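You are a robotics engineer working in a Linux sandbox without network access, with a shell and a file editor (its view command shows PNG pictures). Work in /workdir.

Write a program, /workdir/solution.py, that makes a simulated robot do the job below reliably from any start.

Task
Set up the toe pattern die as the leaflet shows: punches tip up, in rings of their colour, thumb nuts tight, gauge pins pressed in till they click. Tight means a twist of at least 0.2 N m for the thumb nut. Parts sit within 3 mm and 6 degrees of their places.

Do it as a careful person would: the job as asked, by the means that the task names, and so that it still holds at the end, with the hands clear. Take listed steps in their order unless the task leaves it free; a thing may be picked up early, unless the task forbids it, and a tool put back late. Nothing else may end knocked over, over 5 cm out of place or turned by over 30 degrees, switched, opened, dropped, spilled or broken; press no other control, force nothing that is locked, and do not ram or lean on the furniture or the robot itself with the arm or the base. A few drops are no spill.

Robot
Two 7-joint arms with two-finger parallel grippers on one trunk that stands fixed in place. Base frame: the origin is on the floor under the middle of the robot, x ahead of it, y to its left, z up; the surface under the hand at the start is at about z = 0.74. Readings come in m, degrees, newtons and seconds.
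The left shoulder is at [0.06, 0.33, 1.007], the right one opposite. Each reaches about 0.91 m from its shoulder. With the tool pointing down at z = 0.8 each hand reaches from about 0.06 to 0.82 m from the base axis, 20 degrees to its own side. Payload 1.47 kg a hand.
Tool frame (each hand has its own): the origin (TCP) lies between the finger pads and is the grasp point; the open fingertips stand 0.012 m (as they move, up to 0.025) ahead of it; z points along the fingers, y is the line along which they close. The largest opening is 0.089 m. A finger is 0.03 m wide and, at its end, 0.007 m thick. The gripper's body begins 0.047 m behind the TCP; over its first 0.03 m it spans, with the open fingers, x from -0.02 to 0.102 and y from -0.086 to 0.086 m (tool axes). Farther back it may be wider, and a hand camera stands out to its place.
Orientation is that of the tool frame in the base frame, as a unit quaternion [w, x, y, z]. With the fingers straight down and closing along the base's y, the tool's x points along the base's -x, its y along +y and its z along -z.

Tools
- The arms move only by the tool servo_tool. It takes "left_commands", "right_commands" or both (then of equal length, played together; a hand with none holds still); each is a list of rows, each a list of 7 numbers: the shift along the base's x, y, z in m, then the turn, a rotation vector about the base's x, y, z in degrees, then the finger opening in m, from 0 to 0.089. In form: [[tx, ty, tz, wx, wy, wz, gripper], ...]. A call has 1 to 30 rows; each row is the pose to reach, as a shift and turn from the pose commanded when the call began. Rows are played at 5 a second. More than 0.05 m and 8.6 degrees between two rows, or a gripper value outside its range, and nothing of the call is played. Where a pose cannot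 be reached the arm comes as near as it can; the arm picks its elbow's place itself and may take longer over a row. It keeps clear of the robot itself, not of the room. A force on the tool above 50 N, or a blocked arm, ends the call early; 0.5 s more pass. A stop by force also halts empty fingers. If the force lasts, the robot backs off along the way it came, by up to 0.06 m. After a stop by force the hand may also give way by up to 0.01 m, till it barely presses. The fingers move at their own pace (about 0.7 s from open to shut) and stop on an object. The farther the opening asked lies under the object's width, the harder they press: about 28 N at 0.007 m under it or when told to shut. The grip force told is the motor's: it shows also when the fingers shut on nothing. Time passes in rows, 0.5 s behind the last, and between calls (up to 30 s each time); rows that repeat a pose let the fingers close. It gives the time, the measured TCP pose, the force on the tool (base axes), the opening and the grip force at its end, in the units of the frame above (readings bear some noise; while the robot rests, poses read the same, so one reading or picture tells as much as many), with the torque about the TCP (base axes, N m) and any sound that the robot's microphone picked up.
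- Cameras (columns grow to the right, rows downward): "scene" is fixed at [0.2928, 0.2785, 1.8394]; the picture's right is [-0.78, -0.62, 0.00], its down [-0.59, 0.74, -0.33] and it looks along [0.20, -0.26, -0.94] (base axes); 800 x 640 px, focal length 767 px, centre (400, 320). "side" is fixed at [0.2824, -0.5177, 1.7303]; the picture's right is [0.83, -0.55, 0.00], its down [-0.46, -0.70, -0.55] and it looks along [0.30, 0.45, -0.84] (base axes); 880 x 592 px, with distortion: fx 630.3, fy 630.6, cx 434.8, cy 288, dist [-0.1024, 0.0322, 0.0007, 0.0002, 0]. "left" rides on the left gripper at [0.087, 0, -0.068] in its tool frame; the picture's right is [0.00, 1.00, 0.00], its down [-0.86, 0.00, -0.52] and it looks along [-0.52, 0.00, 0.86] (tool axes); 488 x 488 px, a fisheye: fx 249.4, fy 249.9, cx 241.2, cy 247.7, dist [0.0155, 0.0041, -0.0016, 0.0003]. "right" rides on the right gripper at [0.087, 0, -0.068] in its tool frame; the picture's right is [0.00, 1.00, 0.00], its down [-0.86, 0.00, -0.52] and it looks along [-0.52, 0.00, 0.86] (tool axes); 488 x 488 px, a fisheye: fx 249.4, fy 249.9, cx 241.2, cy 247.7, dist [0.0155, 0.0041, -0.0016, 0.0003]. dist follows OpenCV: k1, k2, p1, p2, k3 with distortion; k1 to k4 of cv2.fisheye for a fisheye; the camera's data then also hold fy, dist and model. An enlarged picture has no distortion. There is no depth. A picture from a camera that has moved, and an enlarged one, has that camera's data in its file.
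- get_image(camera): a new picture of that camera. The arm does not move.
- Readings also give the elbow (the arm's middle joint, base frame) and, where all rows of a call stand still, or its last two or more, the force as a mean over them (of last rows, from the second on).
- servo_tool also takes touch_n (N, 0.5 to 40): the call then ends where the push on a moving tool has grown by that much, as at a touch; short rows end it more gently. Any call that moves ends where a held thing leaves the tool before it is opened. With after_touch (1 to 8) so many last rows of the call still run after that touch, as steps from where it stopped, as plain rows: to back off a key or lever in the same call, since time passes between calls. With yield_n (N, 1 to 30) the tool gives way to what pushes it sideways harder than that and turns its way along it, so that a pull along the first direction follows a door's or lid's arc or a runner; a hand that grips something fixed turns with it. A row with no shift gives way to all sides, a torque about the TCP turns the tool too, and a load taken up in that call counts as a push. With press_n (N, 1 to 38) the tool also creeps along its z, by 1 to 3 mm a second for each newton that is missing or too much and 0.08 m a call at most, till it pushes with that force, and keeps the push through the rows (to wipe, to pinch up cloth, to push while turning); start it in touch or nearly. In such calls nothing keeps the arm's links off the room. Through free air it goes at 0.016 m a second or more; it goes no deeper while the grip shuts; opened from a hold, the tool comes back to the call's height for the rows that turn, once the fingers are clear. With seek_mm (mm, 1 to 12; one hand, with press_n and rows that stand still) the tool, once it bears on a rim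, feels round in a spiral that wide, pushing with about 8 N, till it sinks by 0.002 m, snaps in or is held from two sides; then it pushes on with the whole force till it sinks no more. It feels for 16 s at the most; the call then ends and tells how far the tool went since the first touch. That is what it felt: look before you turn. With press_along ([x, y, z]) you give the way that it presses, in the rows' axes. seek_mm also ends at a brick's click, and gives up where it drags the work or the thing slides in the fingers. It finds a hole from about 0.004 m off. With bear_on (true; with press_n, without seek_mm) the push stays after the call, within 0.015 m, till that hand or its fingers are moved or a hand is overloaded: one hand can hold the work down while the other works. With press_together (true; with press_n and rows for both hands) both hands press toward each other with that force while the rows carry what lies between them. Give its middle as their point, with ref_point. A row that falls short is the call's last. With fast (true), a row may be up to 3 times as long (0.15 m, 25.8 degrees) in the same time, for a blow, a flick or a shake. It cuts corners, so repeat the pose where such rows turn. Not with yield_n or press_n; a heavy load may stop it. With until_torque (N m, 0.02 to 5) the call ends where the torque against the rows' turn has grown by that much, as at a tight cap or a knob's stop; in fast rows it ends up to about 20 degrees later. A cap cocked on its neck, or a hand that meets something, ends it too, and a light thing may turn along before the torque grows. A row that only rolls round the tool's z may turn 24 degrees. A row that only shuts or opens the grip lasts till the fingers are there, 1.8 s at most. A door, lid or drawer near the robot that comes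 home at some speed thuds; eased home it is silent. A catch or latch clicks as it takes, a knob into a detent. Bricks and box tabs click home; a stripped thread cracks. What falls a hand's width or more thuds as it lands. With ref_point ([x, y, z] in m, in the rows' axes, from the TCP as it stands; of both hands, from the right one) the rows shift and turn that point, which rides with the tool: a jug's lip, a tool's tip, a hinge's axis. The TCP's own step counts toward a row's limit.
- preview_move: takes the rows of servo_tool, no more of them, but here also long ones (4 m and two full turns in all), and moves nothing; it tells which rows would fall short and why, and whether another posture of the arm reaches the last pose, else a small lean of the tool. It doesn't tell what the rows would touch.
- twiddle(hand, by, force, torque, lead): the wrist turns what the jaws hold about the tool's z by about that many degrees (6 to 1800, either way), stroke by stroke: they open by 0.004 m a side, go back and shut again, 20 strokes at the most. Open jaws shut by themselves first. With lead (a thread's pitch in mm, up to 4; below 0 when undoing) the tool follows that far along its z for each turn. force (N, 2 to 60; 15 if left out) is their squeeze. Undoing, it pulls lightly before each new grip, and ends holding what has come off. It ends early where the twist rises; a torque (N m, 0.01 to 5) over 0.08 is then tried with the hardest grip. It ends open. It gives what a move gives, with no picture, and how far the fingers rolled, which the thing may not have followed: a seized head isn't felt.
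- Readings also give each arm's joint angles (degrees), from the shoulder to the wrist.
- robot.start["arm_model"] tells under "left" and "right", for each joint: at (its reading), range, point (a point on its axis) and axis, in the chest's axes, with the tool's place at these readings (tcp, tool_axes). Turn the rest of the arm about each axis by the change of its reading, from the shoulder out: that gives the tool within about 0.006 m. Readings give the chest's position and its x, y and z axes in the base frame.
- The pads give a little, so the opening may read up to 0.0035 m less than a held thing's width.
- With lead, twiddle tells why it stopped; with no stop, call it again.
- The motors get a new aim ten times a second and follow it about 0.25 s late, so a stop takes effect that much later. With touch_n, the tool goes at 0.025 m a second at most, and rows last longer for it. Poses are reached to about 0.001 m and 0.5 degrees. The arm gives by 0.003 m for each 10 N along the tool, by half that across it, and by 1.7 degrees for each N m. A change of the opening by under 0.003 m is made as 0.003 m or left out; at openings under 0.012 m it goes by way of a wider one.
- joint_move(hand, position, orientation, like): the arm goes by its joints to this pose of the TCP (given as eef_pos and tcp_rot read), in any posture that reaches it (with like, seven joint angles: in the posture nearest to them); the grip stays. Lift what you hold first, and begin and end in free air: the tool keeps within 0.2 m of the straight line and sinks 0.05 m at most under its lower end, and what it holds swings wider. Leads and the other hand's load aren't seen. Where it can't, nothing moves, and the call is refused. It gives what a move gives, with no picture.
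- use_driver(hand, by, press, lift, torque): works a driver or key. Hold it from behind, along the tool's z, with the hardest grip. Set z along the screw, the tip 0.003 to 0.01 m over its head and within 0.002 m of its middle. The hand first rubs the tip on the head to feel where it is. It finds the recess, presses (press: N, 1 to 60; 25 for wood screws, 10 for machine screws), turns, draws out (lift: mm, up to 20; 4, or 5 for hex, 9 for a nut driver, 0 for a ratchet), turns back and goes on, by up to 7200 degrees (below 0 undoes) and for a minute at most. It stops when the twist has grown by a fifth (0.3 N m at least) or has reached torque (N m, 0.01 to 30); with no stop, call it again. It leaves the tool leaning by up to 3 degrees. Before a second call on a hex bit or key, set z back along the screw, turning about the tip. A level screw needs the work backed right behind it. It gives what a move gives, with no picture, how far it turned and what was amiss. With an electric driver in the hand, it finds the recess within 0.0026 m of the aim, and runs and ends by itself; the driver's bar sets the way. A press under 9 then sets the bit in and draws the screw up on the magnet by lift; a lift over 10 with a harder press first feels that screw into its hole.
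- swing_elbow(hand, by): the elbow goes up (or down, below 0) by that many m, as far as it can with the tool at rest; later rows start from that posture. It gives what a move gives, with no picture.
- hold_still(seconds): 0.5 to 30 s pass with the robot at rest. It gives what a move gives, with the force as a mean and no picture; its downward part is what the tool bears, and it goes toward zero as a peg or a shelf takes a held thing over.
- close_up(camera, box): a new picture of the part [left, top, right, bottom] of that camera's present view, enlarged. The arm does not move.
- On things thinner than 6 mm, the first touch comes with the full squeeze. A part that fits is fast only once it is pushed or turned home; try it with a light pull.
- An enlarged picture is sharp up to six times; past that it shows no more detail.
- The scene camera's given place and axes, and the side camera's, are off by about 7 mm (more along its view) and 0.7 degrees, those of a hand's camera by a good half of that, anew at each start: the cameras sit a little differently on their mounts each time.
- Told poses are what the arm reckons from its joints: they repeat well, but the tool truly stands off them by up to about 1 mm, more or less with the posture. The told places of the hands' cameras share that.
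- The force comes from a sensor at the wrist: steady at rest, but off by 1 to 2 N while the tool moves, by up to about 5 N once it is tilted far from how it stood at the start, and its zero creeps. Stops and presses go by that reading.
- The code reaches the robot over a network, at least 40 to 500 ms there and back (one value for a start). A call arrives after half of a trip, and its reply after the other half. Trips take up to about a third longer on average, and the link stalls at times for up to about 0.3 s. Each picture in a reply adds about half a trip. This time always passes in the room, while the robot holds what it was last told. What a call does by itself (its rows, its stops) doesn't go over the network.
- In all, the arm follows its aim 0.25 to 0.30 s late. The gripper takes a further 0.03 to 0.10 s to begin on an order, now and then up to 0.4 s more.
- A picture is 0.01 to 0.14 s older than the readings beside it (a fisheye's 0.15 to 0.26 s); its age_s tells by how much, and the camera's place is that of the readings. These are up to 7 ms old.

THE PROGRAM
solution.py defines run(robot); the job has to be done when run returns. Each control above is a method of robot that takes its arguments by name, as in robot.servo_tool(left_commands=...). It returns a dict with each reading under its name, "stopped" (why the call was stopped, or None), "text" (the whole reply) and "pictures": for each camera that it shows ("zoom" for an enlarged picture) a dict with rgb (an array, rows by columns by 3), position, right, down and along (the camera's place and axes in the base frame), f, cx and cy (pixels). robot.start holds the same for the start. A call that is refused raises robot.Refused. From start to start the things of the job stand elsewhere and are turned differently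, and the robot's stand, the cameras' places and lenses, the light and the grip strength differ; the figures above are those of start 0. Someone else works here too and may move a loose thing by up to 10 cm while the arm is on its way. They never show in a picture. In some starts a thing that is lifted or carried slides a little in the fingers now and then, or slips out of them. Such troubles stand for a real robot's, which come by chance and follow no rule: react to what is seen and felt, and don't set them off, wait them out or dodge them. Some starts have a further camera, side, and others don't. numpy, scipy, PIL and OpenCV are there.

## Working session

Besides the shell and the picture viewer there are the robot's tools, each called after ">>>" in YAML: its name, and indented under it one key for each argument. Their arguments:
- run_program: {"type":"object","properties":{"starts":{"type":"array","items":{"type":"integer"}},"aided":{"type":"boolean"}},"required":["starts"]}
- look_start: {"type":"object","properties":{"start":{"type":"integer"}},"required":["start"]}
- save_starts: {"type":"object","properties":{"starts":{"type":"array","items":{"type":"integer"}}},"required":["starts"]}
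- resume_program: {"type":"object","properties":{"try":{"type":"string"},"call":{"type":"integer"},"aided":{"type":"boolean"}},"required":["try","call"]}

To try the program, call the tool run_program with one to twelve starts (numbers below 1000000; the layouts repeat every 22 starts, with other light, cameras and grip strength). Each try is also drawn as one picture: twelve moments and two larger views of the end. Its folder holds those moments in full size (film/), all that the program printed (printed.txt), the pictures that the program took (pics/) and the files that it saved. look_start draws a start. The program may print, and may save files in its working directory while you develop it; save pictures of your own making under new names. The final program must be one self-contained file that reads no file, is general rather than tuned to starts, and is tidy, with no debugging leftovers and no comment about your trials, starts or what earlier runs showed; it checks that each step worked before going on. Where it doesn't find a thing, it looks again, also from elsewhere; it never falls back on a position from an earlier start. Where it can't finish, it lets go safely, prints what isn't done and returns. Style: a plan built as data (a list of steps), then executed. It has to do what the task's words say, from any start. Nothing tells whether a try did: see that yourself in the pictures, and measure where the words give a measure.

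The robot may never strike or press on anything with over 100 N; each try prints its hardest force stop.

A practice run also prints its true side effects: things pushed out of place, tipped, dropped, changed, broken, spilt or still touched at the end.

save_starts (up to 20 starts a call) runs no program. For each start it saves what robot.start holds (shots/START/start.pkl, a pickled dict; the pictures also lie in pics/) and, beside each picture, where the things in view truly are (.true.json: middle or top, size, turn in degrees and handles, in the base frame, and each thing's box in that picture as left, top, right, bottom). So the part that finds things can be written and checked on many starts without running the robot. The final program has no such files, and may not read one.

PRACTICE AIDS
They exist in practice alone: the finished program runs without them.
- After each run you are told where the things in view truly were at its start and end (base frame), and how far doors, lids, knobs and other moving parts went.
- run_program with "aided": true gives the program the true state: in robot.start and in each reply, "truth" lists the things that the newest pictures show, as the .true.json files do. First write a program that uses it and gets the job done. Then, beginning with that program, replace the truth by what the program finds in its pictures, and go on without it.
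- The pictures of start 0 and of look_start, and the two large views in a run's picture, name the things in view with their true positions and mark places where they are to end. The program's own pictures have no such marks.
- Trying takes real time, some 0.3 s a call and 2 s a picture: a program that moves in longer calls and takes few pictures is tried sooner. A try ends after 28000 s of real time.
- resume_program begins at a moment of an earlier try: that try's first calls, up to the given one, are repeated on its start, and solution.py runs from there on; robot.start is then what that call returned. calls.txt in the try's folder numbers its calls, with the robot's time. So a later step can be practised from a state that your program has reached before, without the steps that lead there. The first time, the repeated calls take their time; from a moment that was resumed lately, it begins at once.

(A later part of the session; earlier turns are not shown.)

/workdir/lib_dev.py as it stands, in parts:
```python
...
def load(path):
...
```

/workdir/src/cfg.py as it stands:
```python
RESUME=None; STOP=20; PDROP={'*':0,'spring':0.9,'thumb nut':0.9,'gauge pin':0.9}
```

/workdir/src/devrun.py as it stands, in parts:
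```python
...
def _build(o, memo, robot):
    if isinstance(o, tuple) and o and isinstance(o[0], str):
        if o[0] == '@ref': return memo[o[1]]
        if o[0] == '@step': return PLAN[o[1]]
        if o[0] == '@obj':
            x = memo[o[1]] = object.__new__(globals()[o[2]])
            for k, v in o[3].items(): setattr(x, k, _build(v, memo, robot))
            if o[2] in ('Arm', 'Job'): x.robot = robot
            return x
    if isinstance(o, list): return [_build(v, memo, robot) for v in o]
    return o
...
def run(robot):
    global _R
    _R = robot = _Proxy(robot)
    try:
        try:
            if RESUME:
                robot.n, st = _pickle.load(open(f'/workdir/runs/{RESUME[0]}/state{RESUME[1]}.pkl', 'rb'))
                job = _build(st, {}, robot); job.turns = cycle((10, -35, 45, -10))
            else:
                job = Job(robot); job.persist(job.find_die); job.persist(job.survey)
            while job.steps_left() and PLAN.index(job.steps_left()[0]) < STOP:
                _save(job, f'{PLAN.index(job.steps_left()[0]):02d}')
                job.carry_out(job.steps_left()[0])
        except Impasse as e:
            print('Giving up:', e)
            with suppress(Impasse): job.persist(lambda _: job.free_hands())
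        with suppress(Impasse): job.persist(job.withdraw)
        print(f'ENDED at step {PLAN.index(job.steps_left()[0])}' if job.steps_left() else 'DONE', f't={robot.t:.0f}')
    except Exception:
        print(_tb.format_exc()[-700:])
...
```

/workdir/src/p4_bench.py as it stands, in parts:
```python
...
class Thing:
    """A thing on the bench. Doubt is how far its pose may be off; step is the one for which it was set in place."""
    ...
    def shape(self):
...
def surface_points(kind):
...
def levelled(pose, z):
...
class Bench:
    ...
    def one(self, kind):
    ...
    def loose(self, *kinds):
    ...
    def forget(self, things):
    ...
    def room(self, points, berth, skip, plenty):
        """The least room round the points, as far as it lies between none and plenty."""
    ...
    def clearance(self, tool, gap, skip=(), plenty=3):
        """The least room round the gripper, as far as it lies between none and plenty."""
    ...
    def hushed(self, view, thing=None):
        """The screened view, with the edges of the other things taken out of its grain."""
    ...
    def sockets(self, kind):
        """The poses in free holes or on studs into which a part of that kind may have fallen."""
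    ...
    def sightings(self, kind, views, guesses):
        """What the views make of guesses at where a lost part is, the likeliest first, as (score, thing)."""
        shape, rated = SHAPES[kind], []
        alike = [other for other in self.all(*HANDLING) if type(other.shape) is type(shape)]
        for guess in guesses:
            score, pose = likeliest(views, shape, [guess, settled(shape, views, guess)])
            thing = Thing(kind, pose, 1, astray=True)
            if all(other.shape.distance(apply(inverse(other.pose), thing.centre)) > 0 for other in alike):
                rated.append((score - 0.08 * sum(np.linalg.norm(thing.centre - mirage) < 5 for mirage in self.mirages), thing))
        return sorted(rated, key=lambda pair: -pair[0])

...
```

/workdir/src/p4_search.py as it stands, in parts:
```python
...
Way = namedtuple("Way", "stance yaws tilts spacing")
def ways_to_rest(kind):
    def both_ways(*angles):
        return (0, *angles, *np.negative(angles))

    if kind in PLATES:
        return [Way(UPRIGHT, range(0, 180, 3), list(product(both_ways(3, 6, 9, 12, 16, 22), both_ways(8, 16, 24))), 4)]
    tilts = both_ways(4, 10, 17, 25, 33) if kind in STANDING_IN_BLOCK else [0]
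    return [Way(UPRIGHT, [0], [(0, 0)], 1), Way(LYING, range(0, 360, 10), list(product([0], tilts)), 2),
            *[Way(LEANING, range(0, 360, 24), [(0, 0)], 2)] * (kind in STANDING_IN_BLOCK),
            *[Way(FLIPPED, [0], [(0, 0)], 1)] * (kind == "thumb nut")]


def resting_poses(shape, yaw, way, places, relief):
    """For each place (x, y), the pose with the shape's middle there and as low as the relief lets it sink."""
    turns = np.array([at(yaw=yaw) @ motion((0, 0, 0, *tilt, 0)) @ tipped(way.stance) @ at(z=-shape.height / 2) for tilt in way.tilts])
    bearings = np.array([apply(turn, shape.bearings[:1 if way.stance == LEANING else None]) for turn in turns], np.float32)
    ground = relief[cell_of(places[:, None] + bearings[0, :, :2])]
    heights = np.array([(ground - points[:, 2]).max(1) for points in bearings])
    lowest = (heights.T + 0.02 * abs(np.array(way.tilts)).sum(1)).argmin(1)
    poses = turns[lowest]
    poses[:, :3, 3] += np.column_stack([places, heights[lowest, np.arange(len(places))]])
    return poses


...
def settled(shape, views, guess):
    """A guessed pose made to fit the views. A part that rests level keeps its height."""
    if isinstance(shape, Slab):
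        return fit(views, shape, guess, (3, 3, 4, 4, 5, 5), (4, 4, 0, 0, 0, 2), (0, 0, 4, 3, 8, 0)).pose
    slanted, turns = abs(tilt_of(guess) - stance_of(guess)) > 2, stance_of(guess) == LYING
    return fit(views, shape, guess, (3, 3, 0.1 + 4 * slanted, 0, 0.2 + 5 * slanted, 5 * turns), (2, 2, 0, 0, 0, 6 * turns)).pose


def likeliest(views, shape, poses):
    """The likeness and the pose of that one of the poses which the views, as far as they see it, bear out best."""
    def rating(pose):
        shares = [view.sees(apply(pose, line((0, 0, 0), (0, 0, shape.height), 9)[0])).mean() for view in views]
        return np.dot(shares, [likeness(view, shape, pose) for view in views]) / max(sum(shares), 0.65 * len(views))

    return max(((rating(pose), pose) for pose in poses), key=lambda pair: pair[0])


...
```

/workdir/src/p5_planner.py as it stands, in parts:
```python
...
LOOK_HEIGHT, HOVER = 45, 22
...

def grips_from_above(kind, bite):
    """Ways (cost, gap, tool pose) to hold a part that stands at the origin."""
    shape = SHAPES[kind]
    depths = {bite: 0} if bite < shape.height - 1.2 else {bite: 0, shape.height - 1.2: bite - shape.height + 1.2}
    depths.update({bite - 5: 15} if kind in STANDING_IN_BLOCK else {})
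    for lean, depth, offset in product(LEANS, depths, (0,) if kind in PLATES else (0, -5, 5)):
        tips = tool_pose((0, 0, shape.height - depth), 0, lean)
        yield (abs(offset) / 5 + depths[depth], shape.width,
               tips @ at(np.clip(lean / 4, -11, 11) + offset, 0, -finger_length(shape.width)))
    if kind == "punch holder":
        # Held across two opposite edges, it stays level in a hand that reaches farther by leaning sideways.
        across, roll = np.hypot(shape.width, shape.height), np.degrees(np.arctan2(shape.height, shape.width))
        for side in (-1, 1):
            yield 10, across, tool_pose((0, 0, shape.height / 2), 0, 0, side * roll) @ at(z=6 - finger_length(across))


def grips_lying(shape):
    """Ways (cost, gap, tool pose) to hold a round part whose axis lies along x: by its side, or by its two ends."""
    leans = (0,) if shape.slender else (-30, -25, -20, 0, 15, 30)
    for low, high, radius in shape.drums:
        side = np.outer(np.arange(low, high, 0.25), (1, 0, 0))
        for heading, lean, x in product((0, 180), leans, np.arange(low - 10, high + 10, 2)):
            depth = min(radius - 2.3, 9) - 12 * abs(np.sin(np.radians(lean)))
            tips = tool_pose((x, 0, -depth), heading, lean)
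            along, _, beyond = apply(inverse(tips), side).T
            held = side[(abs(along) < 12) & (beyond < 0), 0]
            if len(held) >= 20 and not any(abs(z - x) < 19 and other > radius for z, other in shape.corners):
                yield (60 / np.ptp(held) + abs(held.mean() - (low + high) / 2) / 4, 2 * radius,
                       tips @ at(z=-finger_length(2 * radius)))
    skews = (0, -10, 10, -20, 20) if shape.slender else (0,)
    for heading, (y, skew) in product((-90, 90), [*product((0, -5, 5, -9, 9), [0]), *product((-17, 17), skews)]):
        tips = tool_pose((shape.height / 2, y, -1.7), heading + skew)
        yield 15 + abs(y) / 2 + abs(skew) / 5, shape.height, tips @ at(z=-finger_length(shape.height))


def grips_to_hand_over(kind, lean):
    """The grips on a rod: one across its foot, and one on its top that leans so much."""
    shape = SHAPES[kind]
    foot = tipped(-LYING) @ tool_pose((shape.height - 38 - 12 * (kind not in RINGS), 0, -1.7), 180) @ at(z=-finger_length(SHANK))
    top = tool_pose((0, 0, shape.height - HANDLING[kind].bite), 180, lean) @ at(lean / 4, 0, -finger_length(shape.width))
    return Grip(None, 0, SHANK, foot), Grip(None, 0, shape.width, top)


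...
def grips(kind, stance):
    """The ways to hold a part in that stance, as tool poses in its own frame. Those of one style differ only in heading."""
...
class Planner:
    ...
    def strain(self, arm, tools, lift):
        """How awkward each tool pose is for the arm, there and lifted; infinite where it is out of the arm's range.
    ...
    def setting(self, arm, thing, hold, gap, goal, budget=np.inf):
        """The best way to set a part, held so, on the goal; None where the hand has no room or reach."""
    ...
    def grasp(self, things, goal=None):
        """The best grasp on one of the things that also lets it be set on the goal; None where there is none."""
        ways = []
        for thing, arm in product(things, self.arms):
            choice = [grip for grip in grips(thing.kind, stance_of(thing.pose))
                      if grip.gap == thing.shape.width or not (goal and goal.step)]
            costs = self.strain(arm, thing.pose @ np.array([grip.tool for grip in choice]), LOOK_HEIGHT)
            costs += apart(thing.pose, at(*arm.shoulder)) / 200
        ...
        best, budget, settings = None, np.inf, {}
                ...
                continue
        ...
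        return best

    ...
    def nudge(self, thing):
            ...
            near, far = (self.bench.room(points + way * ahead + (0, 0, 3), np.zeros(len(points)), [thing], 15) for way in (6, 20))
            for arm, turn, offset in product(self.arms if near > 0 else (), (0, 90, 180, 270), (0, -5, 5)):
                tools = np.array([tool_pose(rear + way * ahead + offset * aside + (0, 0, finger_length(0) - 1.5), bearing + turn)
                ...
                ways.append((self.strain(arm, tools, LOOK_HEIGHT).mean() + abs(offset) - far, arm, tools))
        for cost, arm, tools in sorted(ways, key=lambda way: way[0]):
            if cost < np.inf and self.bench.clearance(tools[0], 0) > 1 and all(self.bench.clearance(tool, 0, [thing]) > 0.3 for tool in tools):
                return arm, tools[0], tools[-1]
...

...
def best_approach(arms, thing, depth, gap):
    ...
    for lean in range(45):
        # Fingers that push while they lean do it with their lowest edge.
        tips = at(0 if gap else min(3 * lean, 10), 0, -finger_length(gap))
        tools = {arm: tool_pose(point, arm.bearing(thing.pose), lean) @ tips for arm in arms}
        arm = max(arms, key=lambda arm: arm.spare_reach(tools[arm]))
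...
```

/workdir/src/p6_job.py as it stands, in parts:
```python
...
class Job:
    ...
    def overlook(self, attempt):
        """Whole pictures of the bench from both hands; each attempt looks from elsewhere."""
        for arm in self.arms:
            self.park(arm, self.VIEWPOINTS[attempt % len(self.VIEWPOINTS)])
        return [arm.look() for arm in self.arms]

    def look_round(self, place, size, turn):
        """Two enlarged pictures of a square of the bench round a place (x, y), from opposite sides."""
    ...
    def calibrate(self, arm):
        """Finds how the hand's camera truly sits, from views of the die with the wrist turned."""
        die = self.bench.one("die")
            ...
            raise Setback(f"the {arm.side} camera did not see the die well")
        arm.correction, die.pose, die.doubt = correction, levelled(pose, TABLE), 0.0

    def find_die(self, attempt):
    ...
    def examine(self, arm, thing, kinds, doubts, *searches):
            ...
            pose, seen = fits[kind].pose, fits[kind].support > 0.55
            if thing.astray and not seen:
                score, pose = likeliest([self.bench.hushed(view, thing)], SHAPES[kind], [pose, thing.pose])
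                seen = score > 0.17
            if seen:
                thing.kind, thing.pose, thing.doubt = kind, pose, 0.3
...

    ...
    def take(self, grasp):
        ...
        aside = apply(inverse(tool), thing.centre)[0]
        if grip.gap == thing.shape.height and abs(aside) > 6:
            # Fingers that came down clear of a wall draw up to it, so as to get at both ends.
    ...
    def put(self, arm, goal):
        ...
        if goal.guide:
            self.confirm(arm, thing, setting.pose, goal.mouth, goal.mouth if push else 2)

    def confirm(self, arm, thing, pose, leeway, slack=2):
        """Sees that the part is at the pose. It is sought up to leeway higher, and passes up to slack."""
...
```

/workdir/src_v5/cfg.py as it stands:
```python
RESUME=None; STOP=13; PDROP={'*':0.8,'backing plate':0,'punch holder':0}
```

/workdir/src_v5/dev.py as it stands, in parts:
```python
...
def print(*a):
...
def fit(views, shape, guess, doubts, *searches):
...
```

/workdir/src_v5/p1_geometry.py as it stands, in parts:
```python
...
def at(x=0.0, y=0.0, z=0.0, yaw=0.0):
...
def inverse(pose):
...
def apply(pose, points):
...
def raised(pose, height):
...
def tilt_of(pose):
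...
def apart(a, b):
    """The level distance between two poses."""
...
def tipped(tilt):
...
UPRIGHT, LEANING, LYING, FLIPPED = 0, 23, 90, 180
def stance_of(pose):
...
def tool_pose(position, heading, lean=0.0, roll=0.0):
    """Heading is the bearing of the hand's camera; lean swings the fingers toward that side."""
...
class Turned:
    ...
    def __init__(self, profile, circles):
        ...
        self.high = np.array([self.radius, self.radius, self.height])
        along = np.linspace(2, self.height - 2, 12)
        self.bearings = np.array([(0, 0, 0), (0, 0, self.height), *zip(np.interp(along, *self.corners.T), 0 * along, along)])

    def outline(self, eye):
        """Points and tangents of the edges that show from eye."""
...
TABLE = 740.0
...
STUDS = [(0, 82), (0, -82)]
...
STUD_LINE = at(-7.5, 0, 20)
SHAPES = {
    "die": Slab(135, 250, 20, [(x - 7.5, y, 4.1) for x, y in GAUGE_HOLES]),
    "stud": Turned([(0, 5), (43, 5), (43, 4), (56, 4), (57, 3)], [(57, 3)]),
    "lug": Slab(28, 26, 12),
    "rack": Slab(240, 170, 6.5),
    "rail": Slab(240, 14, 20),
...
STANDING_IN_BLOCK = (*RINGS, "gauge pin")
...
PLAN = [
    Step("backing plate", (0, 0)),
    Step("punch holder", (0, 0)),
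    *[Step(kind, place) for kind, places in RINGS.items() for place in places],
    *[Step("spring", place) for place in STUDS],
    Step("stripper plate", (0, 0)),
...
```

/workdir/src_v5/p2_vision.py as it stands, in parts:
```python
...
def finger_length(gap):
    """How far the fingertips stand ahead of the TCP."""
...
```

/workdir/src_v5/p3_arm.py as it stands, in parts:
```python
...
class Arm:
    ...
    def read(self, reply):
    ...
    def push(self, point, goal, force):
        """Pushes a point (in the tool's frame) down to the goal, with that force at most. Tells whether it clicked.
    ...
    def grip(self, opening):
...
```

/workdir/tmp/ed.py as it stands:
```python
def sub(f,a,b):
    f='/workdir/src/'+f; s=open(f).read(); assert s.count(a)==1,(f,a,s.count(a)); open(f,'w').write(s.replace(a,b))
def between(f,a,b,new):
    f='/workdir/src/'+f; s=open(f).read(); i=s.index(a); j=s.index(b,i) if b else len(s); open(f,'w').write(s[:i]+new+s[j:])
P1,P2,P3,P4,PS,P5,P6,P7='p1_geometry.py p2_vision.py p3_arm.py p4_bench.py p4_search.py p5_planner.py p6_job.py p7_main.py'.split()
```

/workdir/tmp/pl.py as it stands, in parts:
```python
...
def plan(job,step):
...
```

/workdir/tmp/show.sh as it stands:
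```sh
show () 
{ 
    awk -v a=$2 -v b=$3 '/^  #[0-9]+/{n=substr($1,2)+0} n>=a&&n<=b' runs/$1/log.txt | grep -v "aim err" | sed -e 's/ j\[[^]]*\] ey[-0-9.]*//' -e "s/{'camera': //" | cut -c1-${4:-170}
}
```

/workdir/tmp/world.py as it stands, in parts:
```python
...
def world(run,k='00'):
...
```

View /workdir/tmp/a.png

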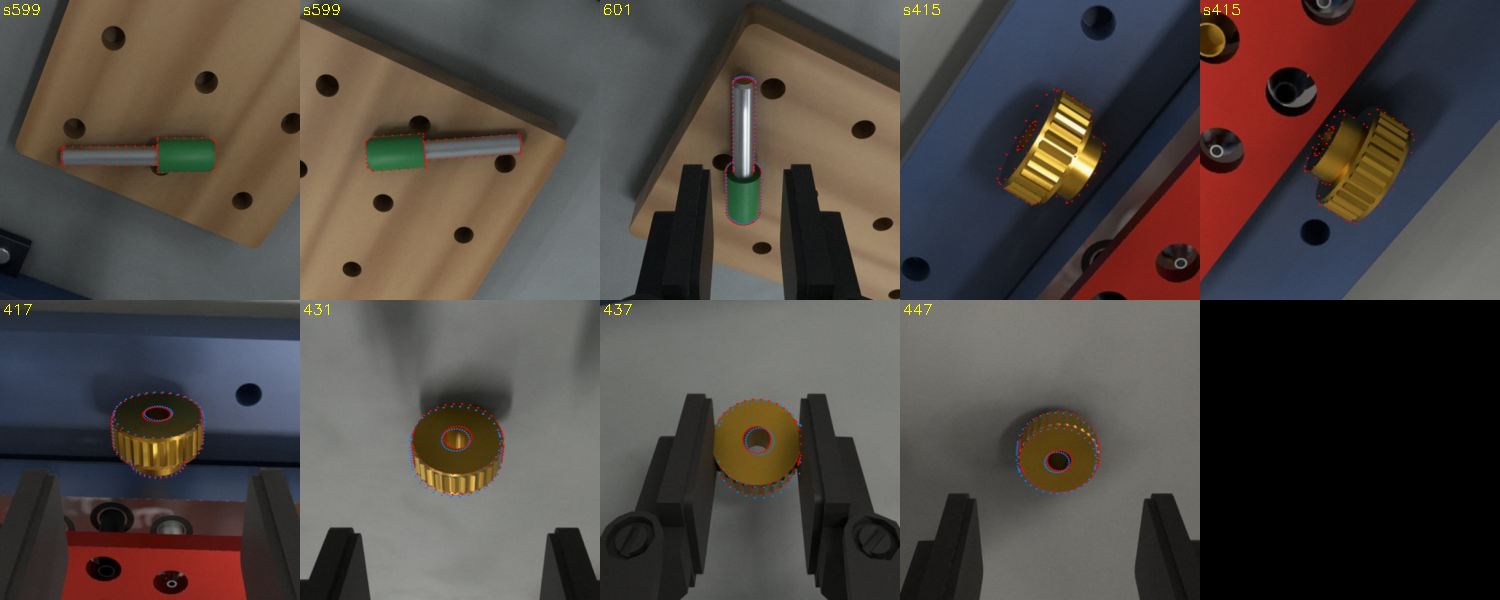

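```bash
cd /workdir && export OMP_NUM_THREADS=1 && python3 - <<'E'
exec(open('/workdir/tmp/ed.py').read())
between(P5,'def grips_lying','def grips_to_hand_over','''def grips_lying(shape):
    """Ways (cost, gap, tool pose) to hold a round part whose axis lies along x: by its side, or by its two ends."""
    def tool(x, offset, radius, heading, lean, gap):
        depth = min(radius - 2.3, 9) - 12 * abs(np.sin(np.radians(lean)))
        return at(x, 0, -depth, heading) @ tool_pose((offset, 0, 0), 0, lean) @ at(z=-finger_length(gap))

    leans = (0, 10, 20, 30, 40)
    for low, high, radius in shape.drums:
        side = np.outer(np.arange(low, high, 0.25), (1, 0, 0))
        for heading, lean, x in product((0, 180), leans + (() if shape.slender else (-30, -25, -20)), np.arange(low - 10, high + 10, 2)):
            pose = tool(x, 0, radius, heading, lean, 2 * radius)
            along, _, ahead = apply(inverse(pose), side).T
            held = side[(abs(along) < 12) & (ahead < finger_length(2 * radius)), 0]
            if len(held) >= (12 if lean and shape.slender else 20) and not any(abs(z - x) < 19 and other > radius for z, other in shape.corners):
                yield 60 / np.ptp(held) + abs(held.mean() - (low + high) / 2) / 4, 2 * radius, pose
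    skews, radius = (0, -10, 10, -20, 20) if shape.slender else (0,), min(radius for _, _, radius in shape.drums)
    stands = [(offset, 0) for offset in (0, -5, 5, -9, 9, -17, 17)] + [(min(lean / 3, 9), lean) for lean in leans[1:]]
    for heading, skew, (offset, lean) in product((-90, 90), skews, stands):
        yield (15 + abs(offset) / 2 + abs(skew) / 3 + lean / 4, shape.height,
               tool(shape.height / 2, offset, radius, heading + skew, lean, shape.height))


''')
sub(P5,'''            choice = [grip for grip in grips(thing.kind, stance_of(thing.pose))
                      if grip.gap''','''            stances = {stance_of(thing.pose), stance_of(tipped(max(tilt_of(thing.pose) - 20, 0)))}
            choice = [grip for stance in stances for grip in grips(thing.kind, stance)
                      if grip.gap''')
sub(P6,'abs(aside) > 6:','abs(aside) > 14:')
# confirm
sub(P6,'''            if thing.astray and not seen:
                score, pose = likeliest([self.bench.hushed(view, thing)], SHAPES[kind], [pose, thing.pose])
                seen = score > 0.17
''','''            if not seen:
                score, pose = likeliest([self.bench.hushed(view, thing)], SHAPES[kind], [pose, thing.pose])
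                seen = score > (0.17 if thing.astray else 0.35)
''')
sub(P6,'''            self.confirm(arm, thing, setting.pose, goal.mouth, goal.mouth if push else 2)
''','''            self.confirm(arm, thing, target, goal.mouth, goal.mouth if push else 2.5)
            thing.pose = setting.pose
''')
sub(P6,'leeway, slack=2):','leeway, slack=2.5):')
# mean die pose
sub(P6,'''"""Finds how the hand's camera truly sits, from views of the die with the wrist turned."""''','''"""Finds how the hand's camera truly sits, from views of the die with the wrist turned. Gives the die's pose."""''')
sub(P6,'''        arm.correction, die.pose, die.doubt = correction, levelled(pose, TABLE), 0.0
''','''        arm.correction = correction
        return pose
''')
sub(P6,'''        for arm in self.arms:
            self.calibrate(arm)
        die = bench.one("die").pose
        bench.things += [Thing("stud", die @ STUD_LINE @ at(*place)) for place in STUDS]
''','''        die = levelled(np.mean([self.calibrate(arm) for arm in self.arms], axis=0), TABLE)
        bench.things = [Thing("die", die)] + [Thing("stud", die @ STUD_LINE @ at(*place)) for place in STUDS]
''')
# ways to rest
between(PS,'    tilts = both_ways(4, 10','def resting_poses','''    upright, slants = Way(UPRIGHT, [0], [(0, 0)], 1), range(0, 360, 24)
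    if kind in STANDING_IN_BLOCK:
        return [upright, Way(LEANING, slants, [(0, 0)], 2),
                Way(LYING, range(0, 360, 10), list(product([0], both_ways(4, 10, 17, 25, 33))), 2)]
    ways = [upright] + [Way(stance, slants, [(0, 0)], 2) for stance in (28, 56, LYING)]
    return ways + [way._replace(stance=FLIPPED - way.stance) for way in ways[:3] if kind == "thumb nut"]


''')
between(PS,'    slanted, turns = abs(tilt_of','def likeliest','''    slanted, turns = abs(tilt_of(guess) - stance_of(guess)) > 2, 10 < tilt_of(guess) < 170
    searches = [(2, 2, 0, 0, 0, 6 * turns)] + [(2, 0, 2, 0, 14, 12)] * bool(slanted and not shape.slender)
    return fit(views, shape, guess, (3, 3, 0.1 + 4 * slanted, 0, 0.2 + 5 * slanted, 5 * turns), *searches).pose


''')
sub(P1,'''        along = np.linspace(2, self.height - 2, 12)
        self.bearings = np.array([(0, 0, 0), (0, 0, self.height), *zip(np.interp(along, *self.corners.T), 0 * along, along)])
''','''        along = np.linspace(2, self.height - 2, 12)
        side = [*zip(along, np.interp(along, *self.corners.T)), *([] if self.slender else profile)]
        self.bearings = np.array([(0, 0, 0), (0, 0, self.height), *[(radius, 0, z) for z, radius in side]])
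''')
# socket bonus
sub(P4,'''        shape, rated = SHAPES[kind], []
''','''        shape, sockets, rated = SHAPES[kind], self.sockets(kind), []
''')
sub(P4,'''                rated.append((score - 0.08 * sum(np.linalg.norm(thing.centre - mirage) < 5 for mirage in self.mirages), thing))
''','''                socketed = any(np.linalg.norm(pose[:3, 2:] - socket[:3, 2:]) < 3 for socket in sockets) and tilt_of(pose) < 3
                doubted = sum(np.linalg.norm(thing.centre - mirage) < 5 for mirage in self.mirages)
                rated.append((score * (1.5 if socketed else 1) - 0.08 * doubted, thing))
''')
sub(P4,'np.linalg.norm(pose[:3, 2:] - socket[:3, 2:]) < 3 for socket in sockets) and tilt_of(pose) < 3','apart(pose, socket) < 3 for socket in sockets) and tilt_of(pose) < 3')
E
cat tmp/world.py | head -30; ls -d runs/*/state18.pkl | wc -l;  for r in runs/02[34]_start*; do grep -m1 "      die " $r/log.txt | sed "s|^|$r|"; done | awk '{print $1,$3,$4}' | tr '\n' ';'
```

```text
import sys,pickle,json,glob,time; sys.path.insert(0,'.')
exec(''.join(open(f).read() for f in sorted(glob.glob('src/p[1-9]*.py'))))
import time as _time, pickle as _pickle
_s=open('src/devrun.py').read(); exec(_s[:_s.index('def _save')])
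EXTRA={5:[('punch holder',at(661,337,760,21)),('thumb nut',at(514.6,-281,740))],17:[('thumb nut',at(741,-496,740))]}
def world(run,k='00'):
    n,st=pickle.load(open(glob.glob(f'runs/{run}/state{k}.pkl')[0],'rb')); job=_build(st,{},None)
    if run.startswith('017'): job.bench.things+=[Thing(a,b,1.5) for a,b in EXTRA.get(int(run.split('start')[1]),[])]
    b=job.bench; b.tried=[]; b.mirages=[]
    for t in b.things: t.astray=getattr(t,'astray',False); t.fast=getattr(t,'fast',False)
    return job
def goal_of(job,step):
    h=HANDLING[step.kind]
    return Goal(turned_round(step.kind, job.seat(step, h.rest)), h.drop - h.rest, h.mouth - h.rest, job.bench.one(h.guide), step)
def plan(job,step):
    b=job.bench; out=[]; goal=goal_of(job,step)
    for _ in range(7):
        things=b.loose(step.kind)
        try: g,pl=job.planner().move([t for t in things if t.astray] or things,goal)
        except Setback:
            return out+['NONE'],None
        st=job.planner().setting(g.arm,g.thing,inverse(g.grip.tool),g.grip.gap,pl); th=g.thing
        a=attitude_of(th.pose@g.grip.tool)[1]; c=attitude_of(st.pose@g.grip.tool)[1]
        out.append(f"{th.kind[:2]}{g.arm.side[0].upper()}{a:.0f}>{c:.0f}/{st.drop:.0f}"+('E' if g.grip.gap!=th.shape.width else '')+('n' if g.opening<open_gap(g.grip.gap) else '')+(f"({g.cost:.0f})" if g.cost>20 else '')+('' if pl is goal else '[bed]' if stance_of(pl.poses[0]) else '[hole]' if pl.guide else '[stand]'))
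        if b.in_block(th): b.holes.add(min(SLOTS, key=lambda slot: apart(b.one("block").pose @ at(*slot), th.pose)))
        th.pose,th.step,th.astray,th.doubt=pl.poses[0],pl.step,not pl.guide,0
        if pl is goal: return out,th
    return out+['LOOP'],None
if __name__=='__main__':
    for run in sys.argv[1:]:
22
runs/023_start44 [624.4, -9.6,;runs/023_start45 [674.5, -59.9,;runs/024_start1002 [674.8, -59.7,;runs/024_start1003 [625.6, 89.5,;runs/024_start1005 [674.0, -8.6,;runs/024_start1008 [673.6, 40.8,;runs/024_start1011 [624.8, -12.0,;runs/024_start1014 [624.8, 89.3,;runs/024_start1017 [673.6, -8.3,;runs/024_start1020 [625.4, -60.5,;
```

```bash
cd /workdir && export OMP_NUM_THREADS=1 && sed -i 's/t.fast=getattr(t,.fast.,False)/t.fast=getattr(t,"fast",False); t.misses=0/' tmp/world.py && sed -i "s/            if o\[2\] in ('Arm', 'Job'): x.robot = robot/            if o[2] in ('Arm', 'Job'): x.robot = robot\n            if o[2] == 'Thing': x.misses = 0/" src/devrun.py && cat > tmp/far.py <<'E'
exec(open('tmp/pl.py').read().split('def one')[0])
RUNS=[r.split('/')[1] for r in sorted(glob.glob('runs/0[23]*/state18.pkl'))][-14:]
def one(seed):
    rng=np.random.default_rng(seed); run=RUNS[seed%len(RUNS)]; k=int(sys.argv[1]); step=PLAN[k]
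    job=world(run,f'{k:02d}'); b=job.bench; sh=SHAPES[step.kind]; b.forget(b.loose(step.kind)[:1]); die=b.one('die').pose[:3,3]
    while True:
        tilt=85 if step.kind=='gauge pin' else 90 if step.kind!='thumb nut' else rng.choice([56,90,180])
        p=at(die[0]+rng.uniform(-250,160),die[1]+rng.uniform(-520,480),0,rng.uniform(0,360))@tipped(tilt)@at(z=-sh.height/2)
        pts=apply(p,surface_points(step.kind)); p=raised(p,740-pts[:,2].min()); pts=apply(p,surface_points(step.kind))
        if b.room(pts,np.zeros(len(pts)),[],1)>0.01: break
    b.things.append(Thing(step.kind,p,1,True)); c=b.things[-1].centre; t0=time.time()
    r=plan(job,step); far=min(np.linalg.norm(c[:2]-a.shoulder[:2]) for a in job.arms)
    return far,np.round(c[:2]-die[:2]),round(die[0]),tilt,r,time.time()-t0,b.room(pts,np.zeros(len(pts)),b.loose(step.kind),30)
if __name__=='__main__':
    with Pool(2) as p: X=p.map(one,range(int(sys.argv[2])),chunksize=4)
    X.sort(key=lambda x:x[0])
    print('bad',sum(x[4][-1] in('NONE','LOOP') for x in X),'of',len(X),'far',sum(x[0]>715 for x in X),'time max',max(x[5] for x in X))
    for x in X:
        if x[4][-1] in('NONE','LOOP'): print(round(x[0]),x[1],x[2],x[3],' '.join(x[4]),'room',round(x[6]))
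E
time python3 tmp/far.py 18 200
```

```text
bad 1 of 200 far 28 time max 1.0758354663848877
763 [ 83. -10.] 674 85 NONE room 6
real	0m51.191s
user	1m39.535s
sys	0m0.150s
```

```bash
cd /workdir && export OMP_NUM_THREADS=1 && for k in 9 14 17; do python3 tmp/far.py $k 240; done
```

```text
bad 2 of 240 far 37 time max 3.3011844158172607
628 [ 54. 234.] 625 90 NONE room 3
735 [ 78. -69.] 673 90 NONE room 4
bad 2 of 240 far 35 time max 3.6221182346343994
763 [ 83. -10.] 674 90 NONE room 4
790 [132.  -8.] 674 90 NONE room 4
bad 9 of 240 far 37 time max 3.511359214782715
556 [ -38. -145.] 625 56 NONE room 1
585 [  20. -308.] 624 56 NONE room 1
596 [ -40. -159.] 674 90 NONE room 6
645 [  30. -312.] 674 180 gaR-0[hole] NONE room 7
704 [ 83. -40.] 624 56 NONE room 2
711 [83. 99.] 625 180 NONE room 0
721 [92. 28.] 625 180 NONE room 7
743 [ 103. -126.] 674 56 NONE room 1
766 [87. 29.] 674 56 NONE room 3
```

```bash
cd /workdir && export OMP_NUM_THREADS=1 && python3 - <<'E'
exec(open('/workdir/tmp/ed.py').read())
between(P5,'            for arm, turn, offset in product(self.arms if near','        for cost, arm, tools in sorted(ways, key=lambda way: way[0]):\n            if cost < np.inf and self.bench.clearance(tools[0], 0)','''            for arm, turn, lean, offset in product(self.arms if near > 0 else (), (0, 90, 180, 270), (0, 15, 30), (0, -5, 5)):
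                tools = np.array([tool_pose(rear + way * ahead + offset * aside - (0, 0, 1.5), bearing + turn, lean) @ lowest_edge(lean)
                                  for way in (-20, -10, 0, 10)])
                ways.append((self.strain(arm, tools, LOOK_HEIGHT).mean() + abs(offset) - far, arm, tools))
''')
sub(P5,'''        # Fingers that push while they lean do it with their lowest edge.
        tips = at(0 if gap else min(3 * lean, 10), 0, -finger_length(gap))
''','''        tips = at(z=-finger_length(gap)) if gap else lowest_edge(lean)
''')
sub(P5,'''def grips_from_above''','''def lowest_edge(lean):
    """Where the TCP stands from the place with which shut, leaning fingers push."""
    return at(min(3 * lean, 11), 0, -finger_length(0))


def grips_from_above''')
sub('devrun.py','''            if RESUME:
                robot.n, st = _pickle.load(open(f'/workdir/runs/{RESUME[0]}/state{RESUME[1]}.pkl', 'rb'))''','''            if RESUME and robot.t > 0:
                def when(r):
                    n = _pickle.load(open(f'/workdir/runs/{r[0]}/state{r[1]}.pkl', 'rb'))[0]
                    ts = [(int(a), int(b)) for a, b in re.findall(r'#(\\d+) t(\\d+) ', open(f'/workdir/runs/{r[0]}/log.txt').read())]
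                    return [b for a, b in ts if a <= n][-1]
                r = min(RESUME, key=lambda r: abs(when(r) - robot.t))
                robot.n, st = _pickle.load(open(f'/workdir/runs/{r[0]}/state{r[1]}.pkl', 'rb'))''')
E
echo "RESUME=[('030_start2027','f496'),('030_start2025','f685')]; STOP=20; PDROP={'*':0}" > src/cfg.py; ./build.sh src/dev.py src/devrun.py src/cfg.py tmp/topple.py
```

```text
(no output)
```

>>> resume_program:
  try: "030_start2027"
  call: 496
  aided: true

```text
start 2027: the program ran to its end; ended at 1584 s after 92 calls; force stops 0; side effects: none; picture: runs/031_start2027/film.png
truly, at the start (base frame, m): backing plate middle [0.754, 0.374, 0.762], turned -79.0 degrees; punch holder middle [0.842, 0.391, 0.769], turned -79.0 degrees; stripper plate middle [0.665, 0.356, 0.763], turned -79.0 degrees; large punch middle [0.565, -0.202, 0.765], turned -84.0 degrees; medium punch middle [0.518, -0.126, 0.765], turned -84.0 degrees; medium punch middle [0.569, -0.242, 0.765], turned -84.0 degrees; medium punch middle [0.601, -0.158, 0.765], turned -84.0 degrees; medium punch middle [0.533, -0.285, 0.765], turned -84.0 degrees; small punch middle [0.521, -0.166, 0.765], turned -84.0 degrees; small punch middle [0.525, -0.206, 0.765], turned -84.0 degrees; small punch middle [0.529, -0.246, 0.765], turned -84.0 degrees; small punch middle [0.557, -0.122, 0.765], turned -84.0 degrees; small punch middle [0.561, -0.162, 0.765], turned -84.0 degrees; small punch middle [0.573, -0.281, 0.765], turned -84.0 degrees; urethane spring middle [0.702, -0.385, 0.748], turned -83.0 degrees; urethane spring middle [0.627, -0.371, 0.748], turned -36.0 degrees
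truly, at the end (base frame, m): backing plate middle [0.667, 0.04, 0.762], turned -90.0 degrees; punch holder middle [0.668, 0.04, 0.773], turned -90.0 degrees; stripper plate middle [0.667, 0.041, 0.801], turned -90.0 degrees; large punch middle [0.668, 0.04, 0.784], turned -75.0 degrees; medium punch middle [0.687, 0.041, 0.784], turned -77.0 degrees; medium punch middle [0.668, 0.078, 0.784], turned -57.0 degrees; medium punch middle [0.668, 0.003, 0.784], turned -74.0 degrees; medium punch middle [0.649, 0.041, 0.784], turned -60.0 degrees; small punch middle [0.668, -0.016, 0.784], turned -14.0 degrees; small punch middle [0.682, 0.02, 0.784], turned -29.0 degrees; small punch middle [0.682, 0.061, 0.784], turned -60.0 degrees; small punch middle [0.668, 0.098, 0.784], turned -135.0 degrees; small punch middle [0.654, 0.02, 0.784], turned -71.0 degrees; small punch middle [0.654, 0.06, 0.784], turned -31.0 degrees; urethane spring middle [0.667, -0.042, 0.79], turned -36.0 degrees; urethane spring middle [0.667, 0.123, 0.79], turned 0.0 degrees
#588 DONE t=1583
```

```bash
cd /workdir && . tmp/show.sh; show 031_start2027 496 600 | grep -E "choose|let_down|gauge_pin" | cut -c1-170 | head -14; echo "RESUME=None; STOP=2; PDROP={'*':1}" > src/cfg.py; ./build.sh src/dev.py src/devrun.py src/cfg.py tmp/topple.py
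```

```text
    f0498_001_gauge_pin sup 0.77/124 at [830.91, 155.78, 744.06] yaw -171.20 d [0.1, 0.89, -0.48, 0.06, -0.01, -0.0]
  -- let_down target [468.5, 40.78, 747.0] drop 3.0 att [-180.0, 9.9, 0.0] hold [59.0, 0.02, 29.09, 0.02, -99.93, 0.04]
  -- choose gauge pin at [468.5, 40.8, 747.0] right att [180.0, -0.0, 0.0] gap 8/20 cost 37.6 HANDOVER [500.0, -24.0, 801.0] cpu 0.5
    f0518_002_gauge_pin sup 0.70/124 at [469.05, 40.53, 746.98] yaw 0.60 d [0.02, -0.25, 0.55, -0.6, -0.05, 0.0]
    f0535_003_gauge_pin sup 0.81/125 at [717.38, 85.05, 779.61] yaw -14.81 d [-3.93, -1.33, -2.75, 0.14, 4.16, 0.01]
  -- let_down target [721.83, 84.12, 746.7] drop 0.0 att [-15.3, 4.1, 0.2] hold [-4.03, 1.32, 72.99, 0.01, 175.75, 0.25]
    f0552_005_gauge_pin sup 0.80/108 at [721.83, 83.95, 747.14] yaw 164.74 d [-0.04, 0.16, 0.44, 0.01, -0.8, -0.0]
  -- choose gauge pin at [612.8, -278.5, 744.6] right att [5.0, 11.0, 0.0] gap 14/30 cost 8.4  cpu 0.1
    f0561_007_gauge_pin sup 0.88/106 at [610.46, -276.13, 744.79] yaw 5.74 d [-1.04, 0.51, -0.14, -0.05, 0.25, 0.0]
    f0568_008_gauge_pin sup 0.77/128 at [722.53, -3.35, 781.03] yaw 29.82 d [0.54, -0.01, -0.98, -0.72, -0.27, 0.0]
  -- let_down target [721.45, -4.35, 747.36] drop 0.0 att [29.9, 10.9, 0.8] hold [-10.76, -0.03, 69.94, 178.53, -0.27, 16.84]
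    f0586_010_gauge_pin sup 0.85/108 at [721.35, -4.56, 748.19] yaw 30.12 d [-0.19, -0.13, 0.83, -0.31, -0.86, 0.0]
```

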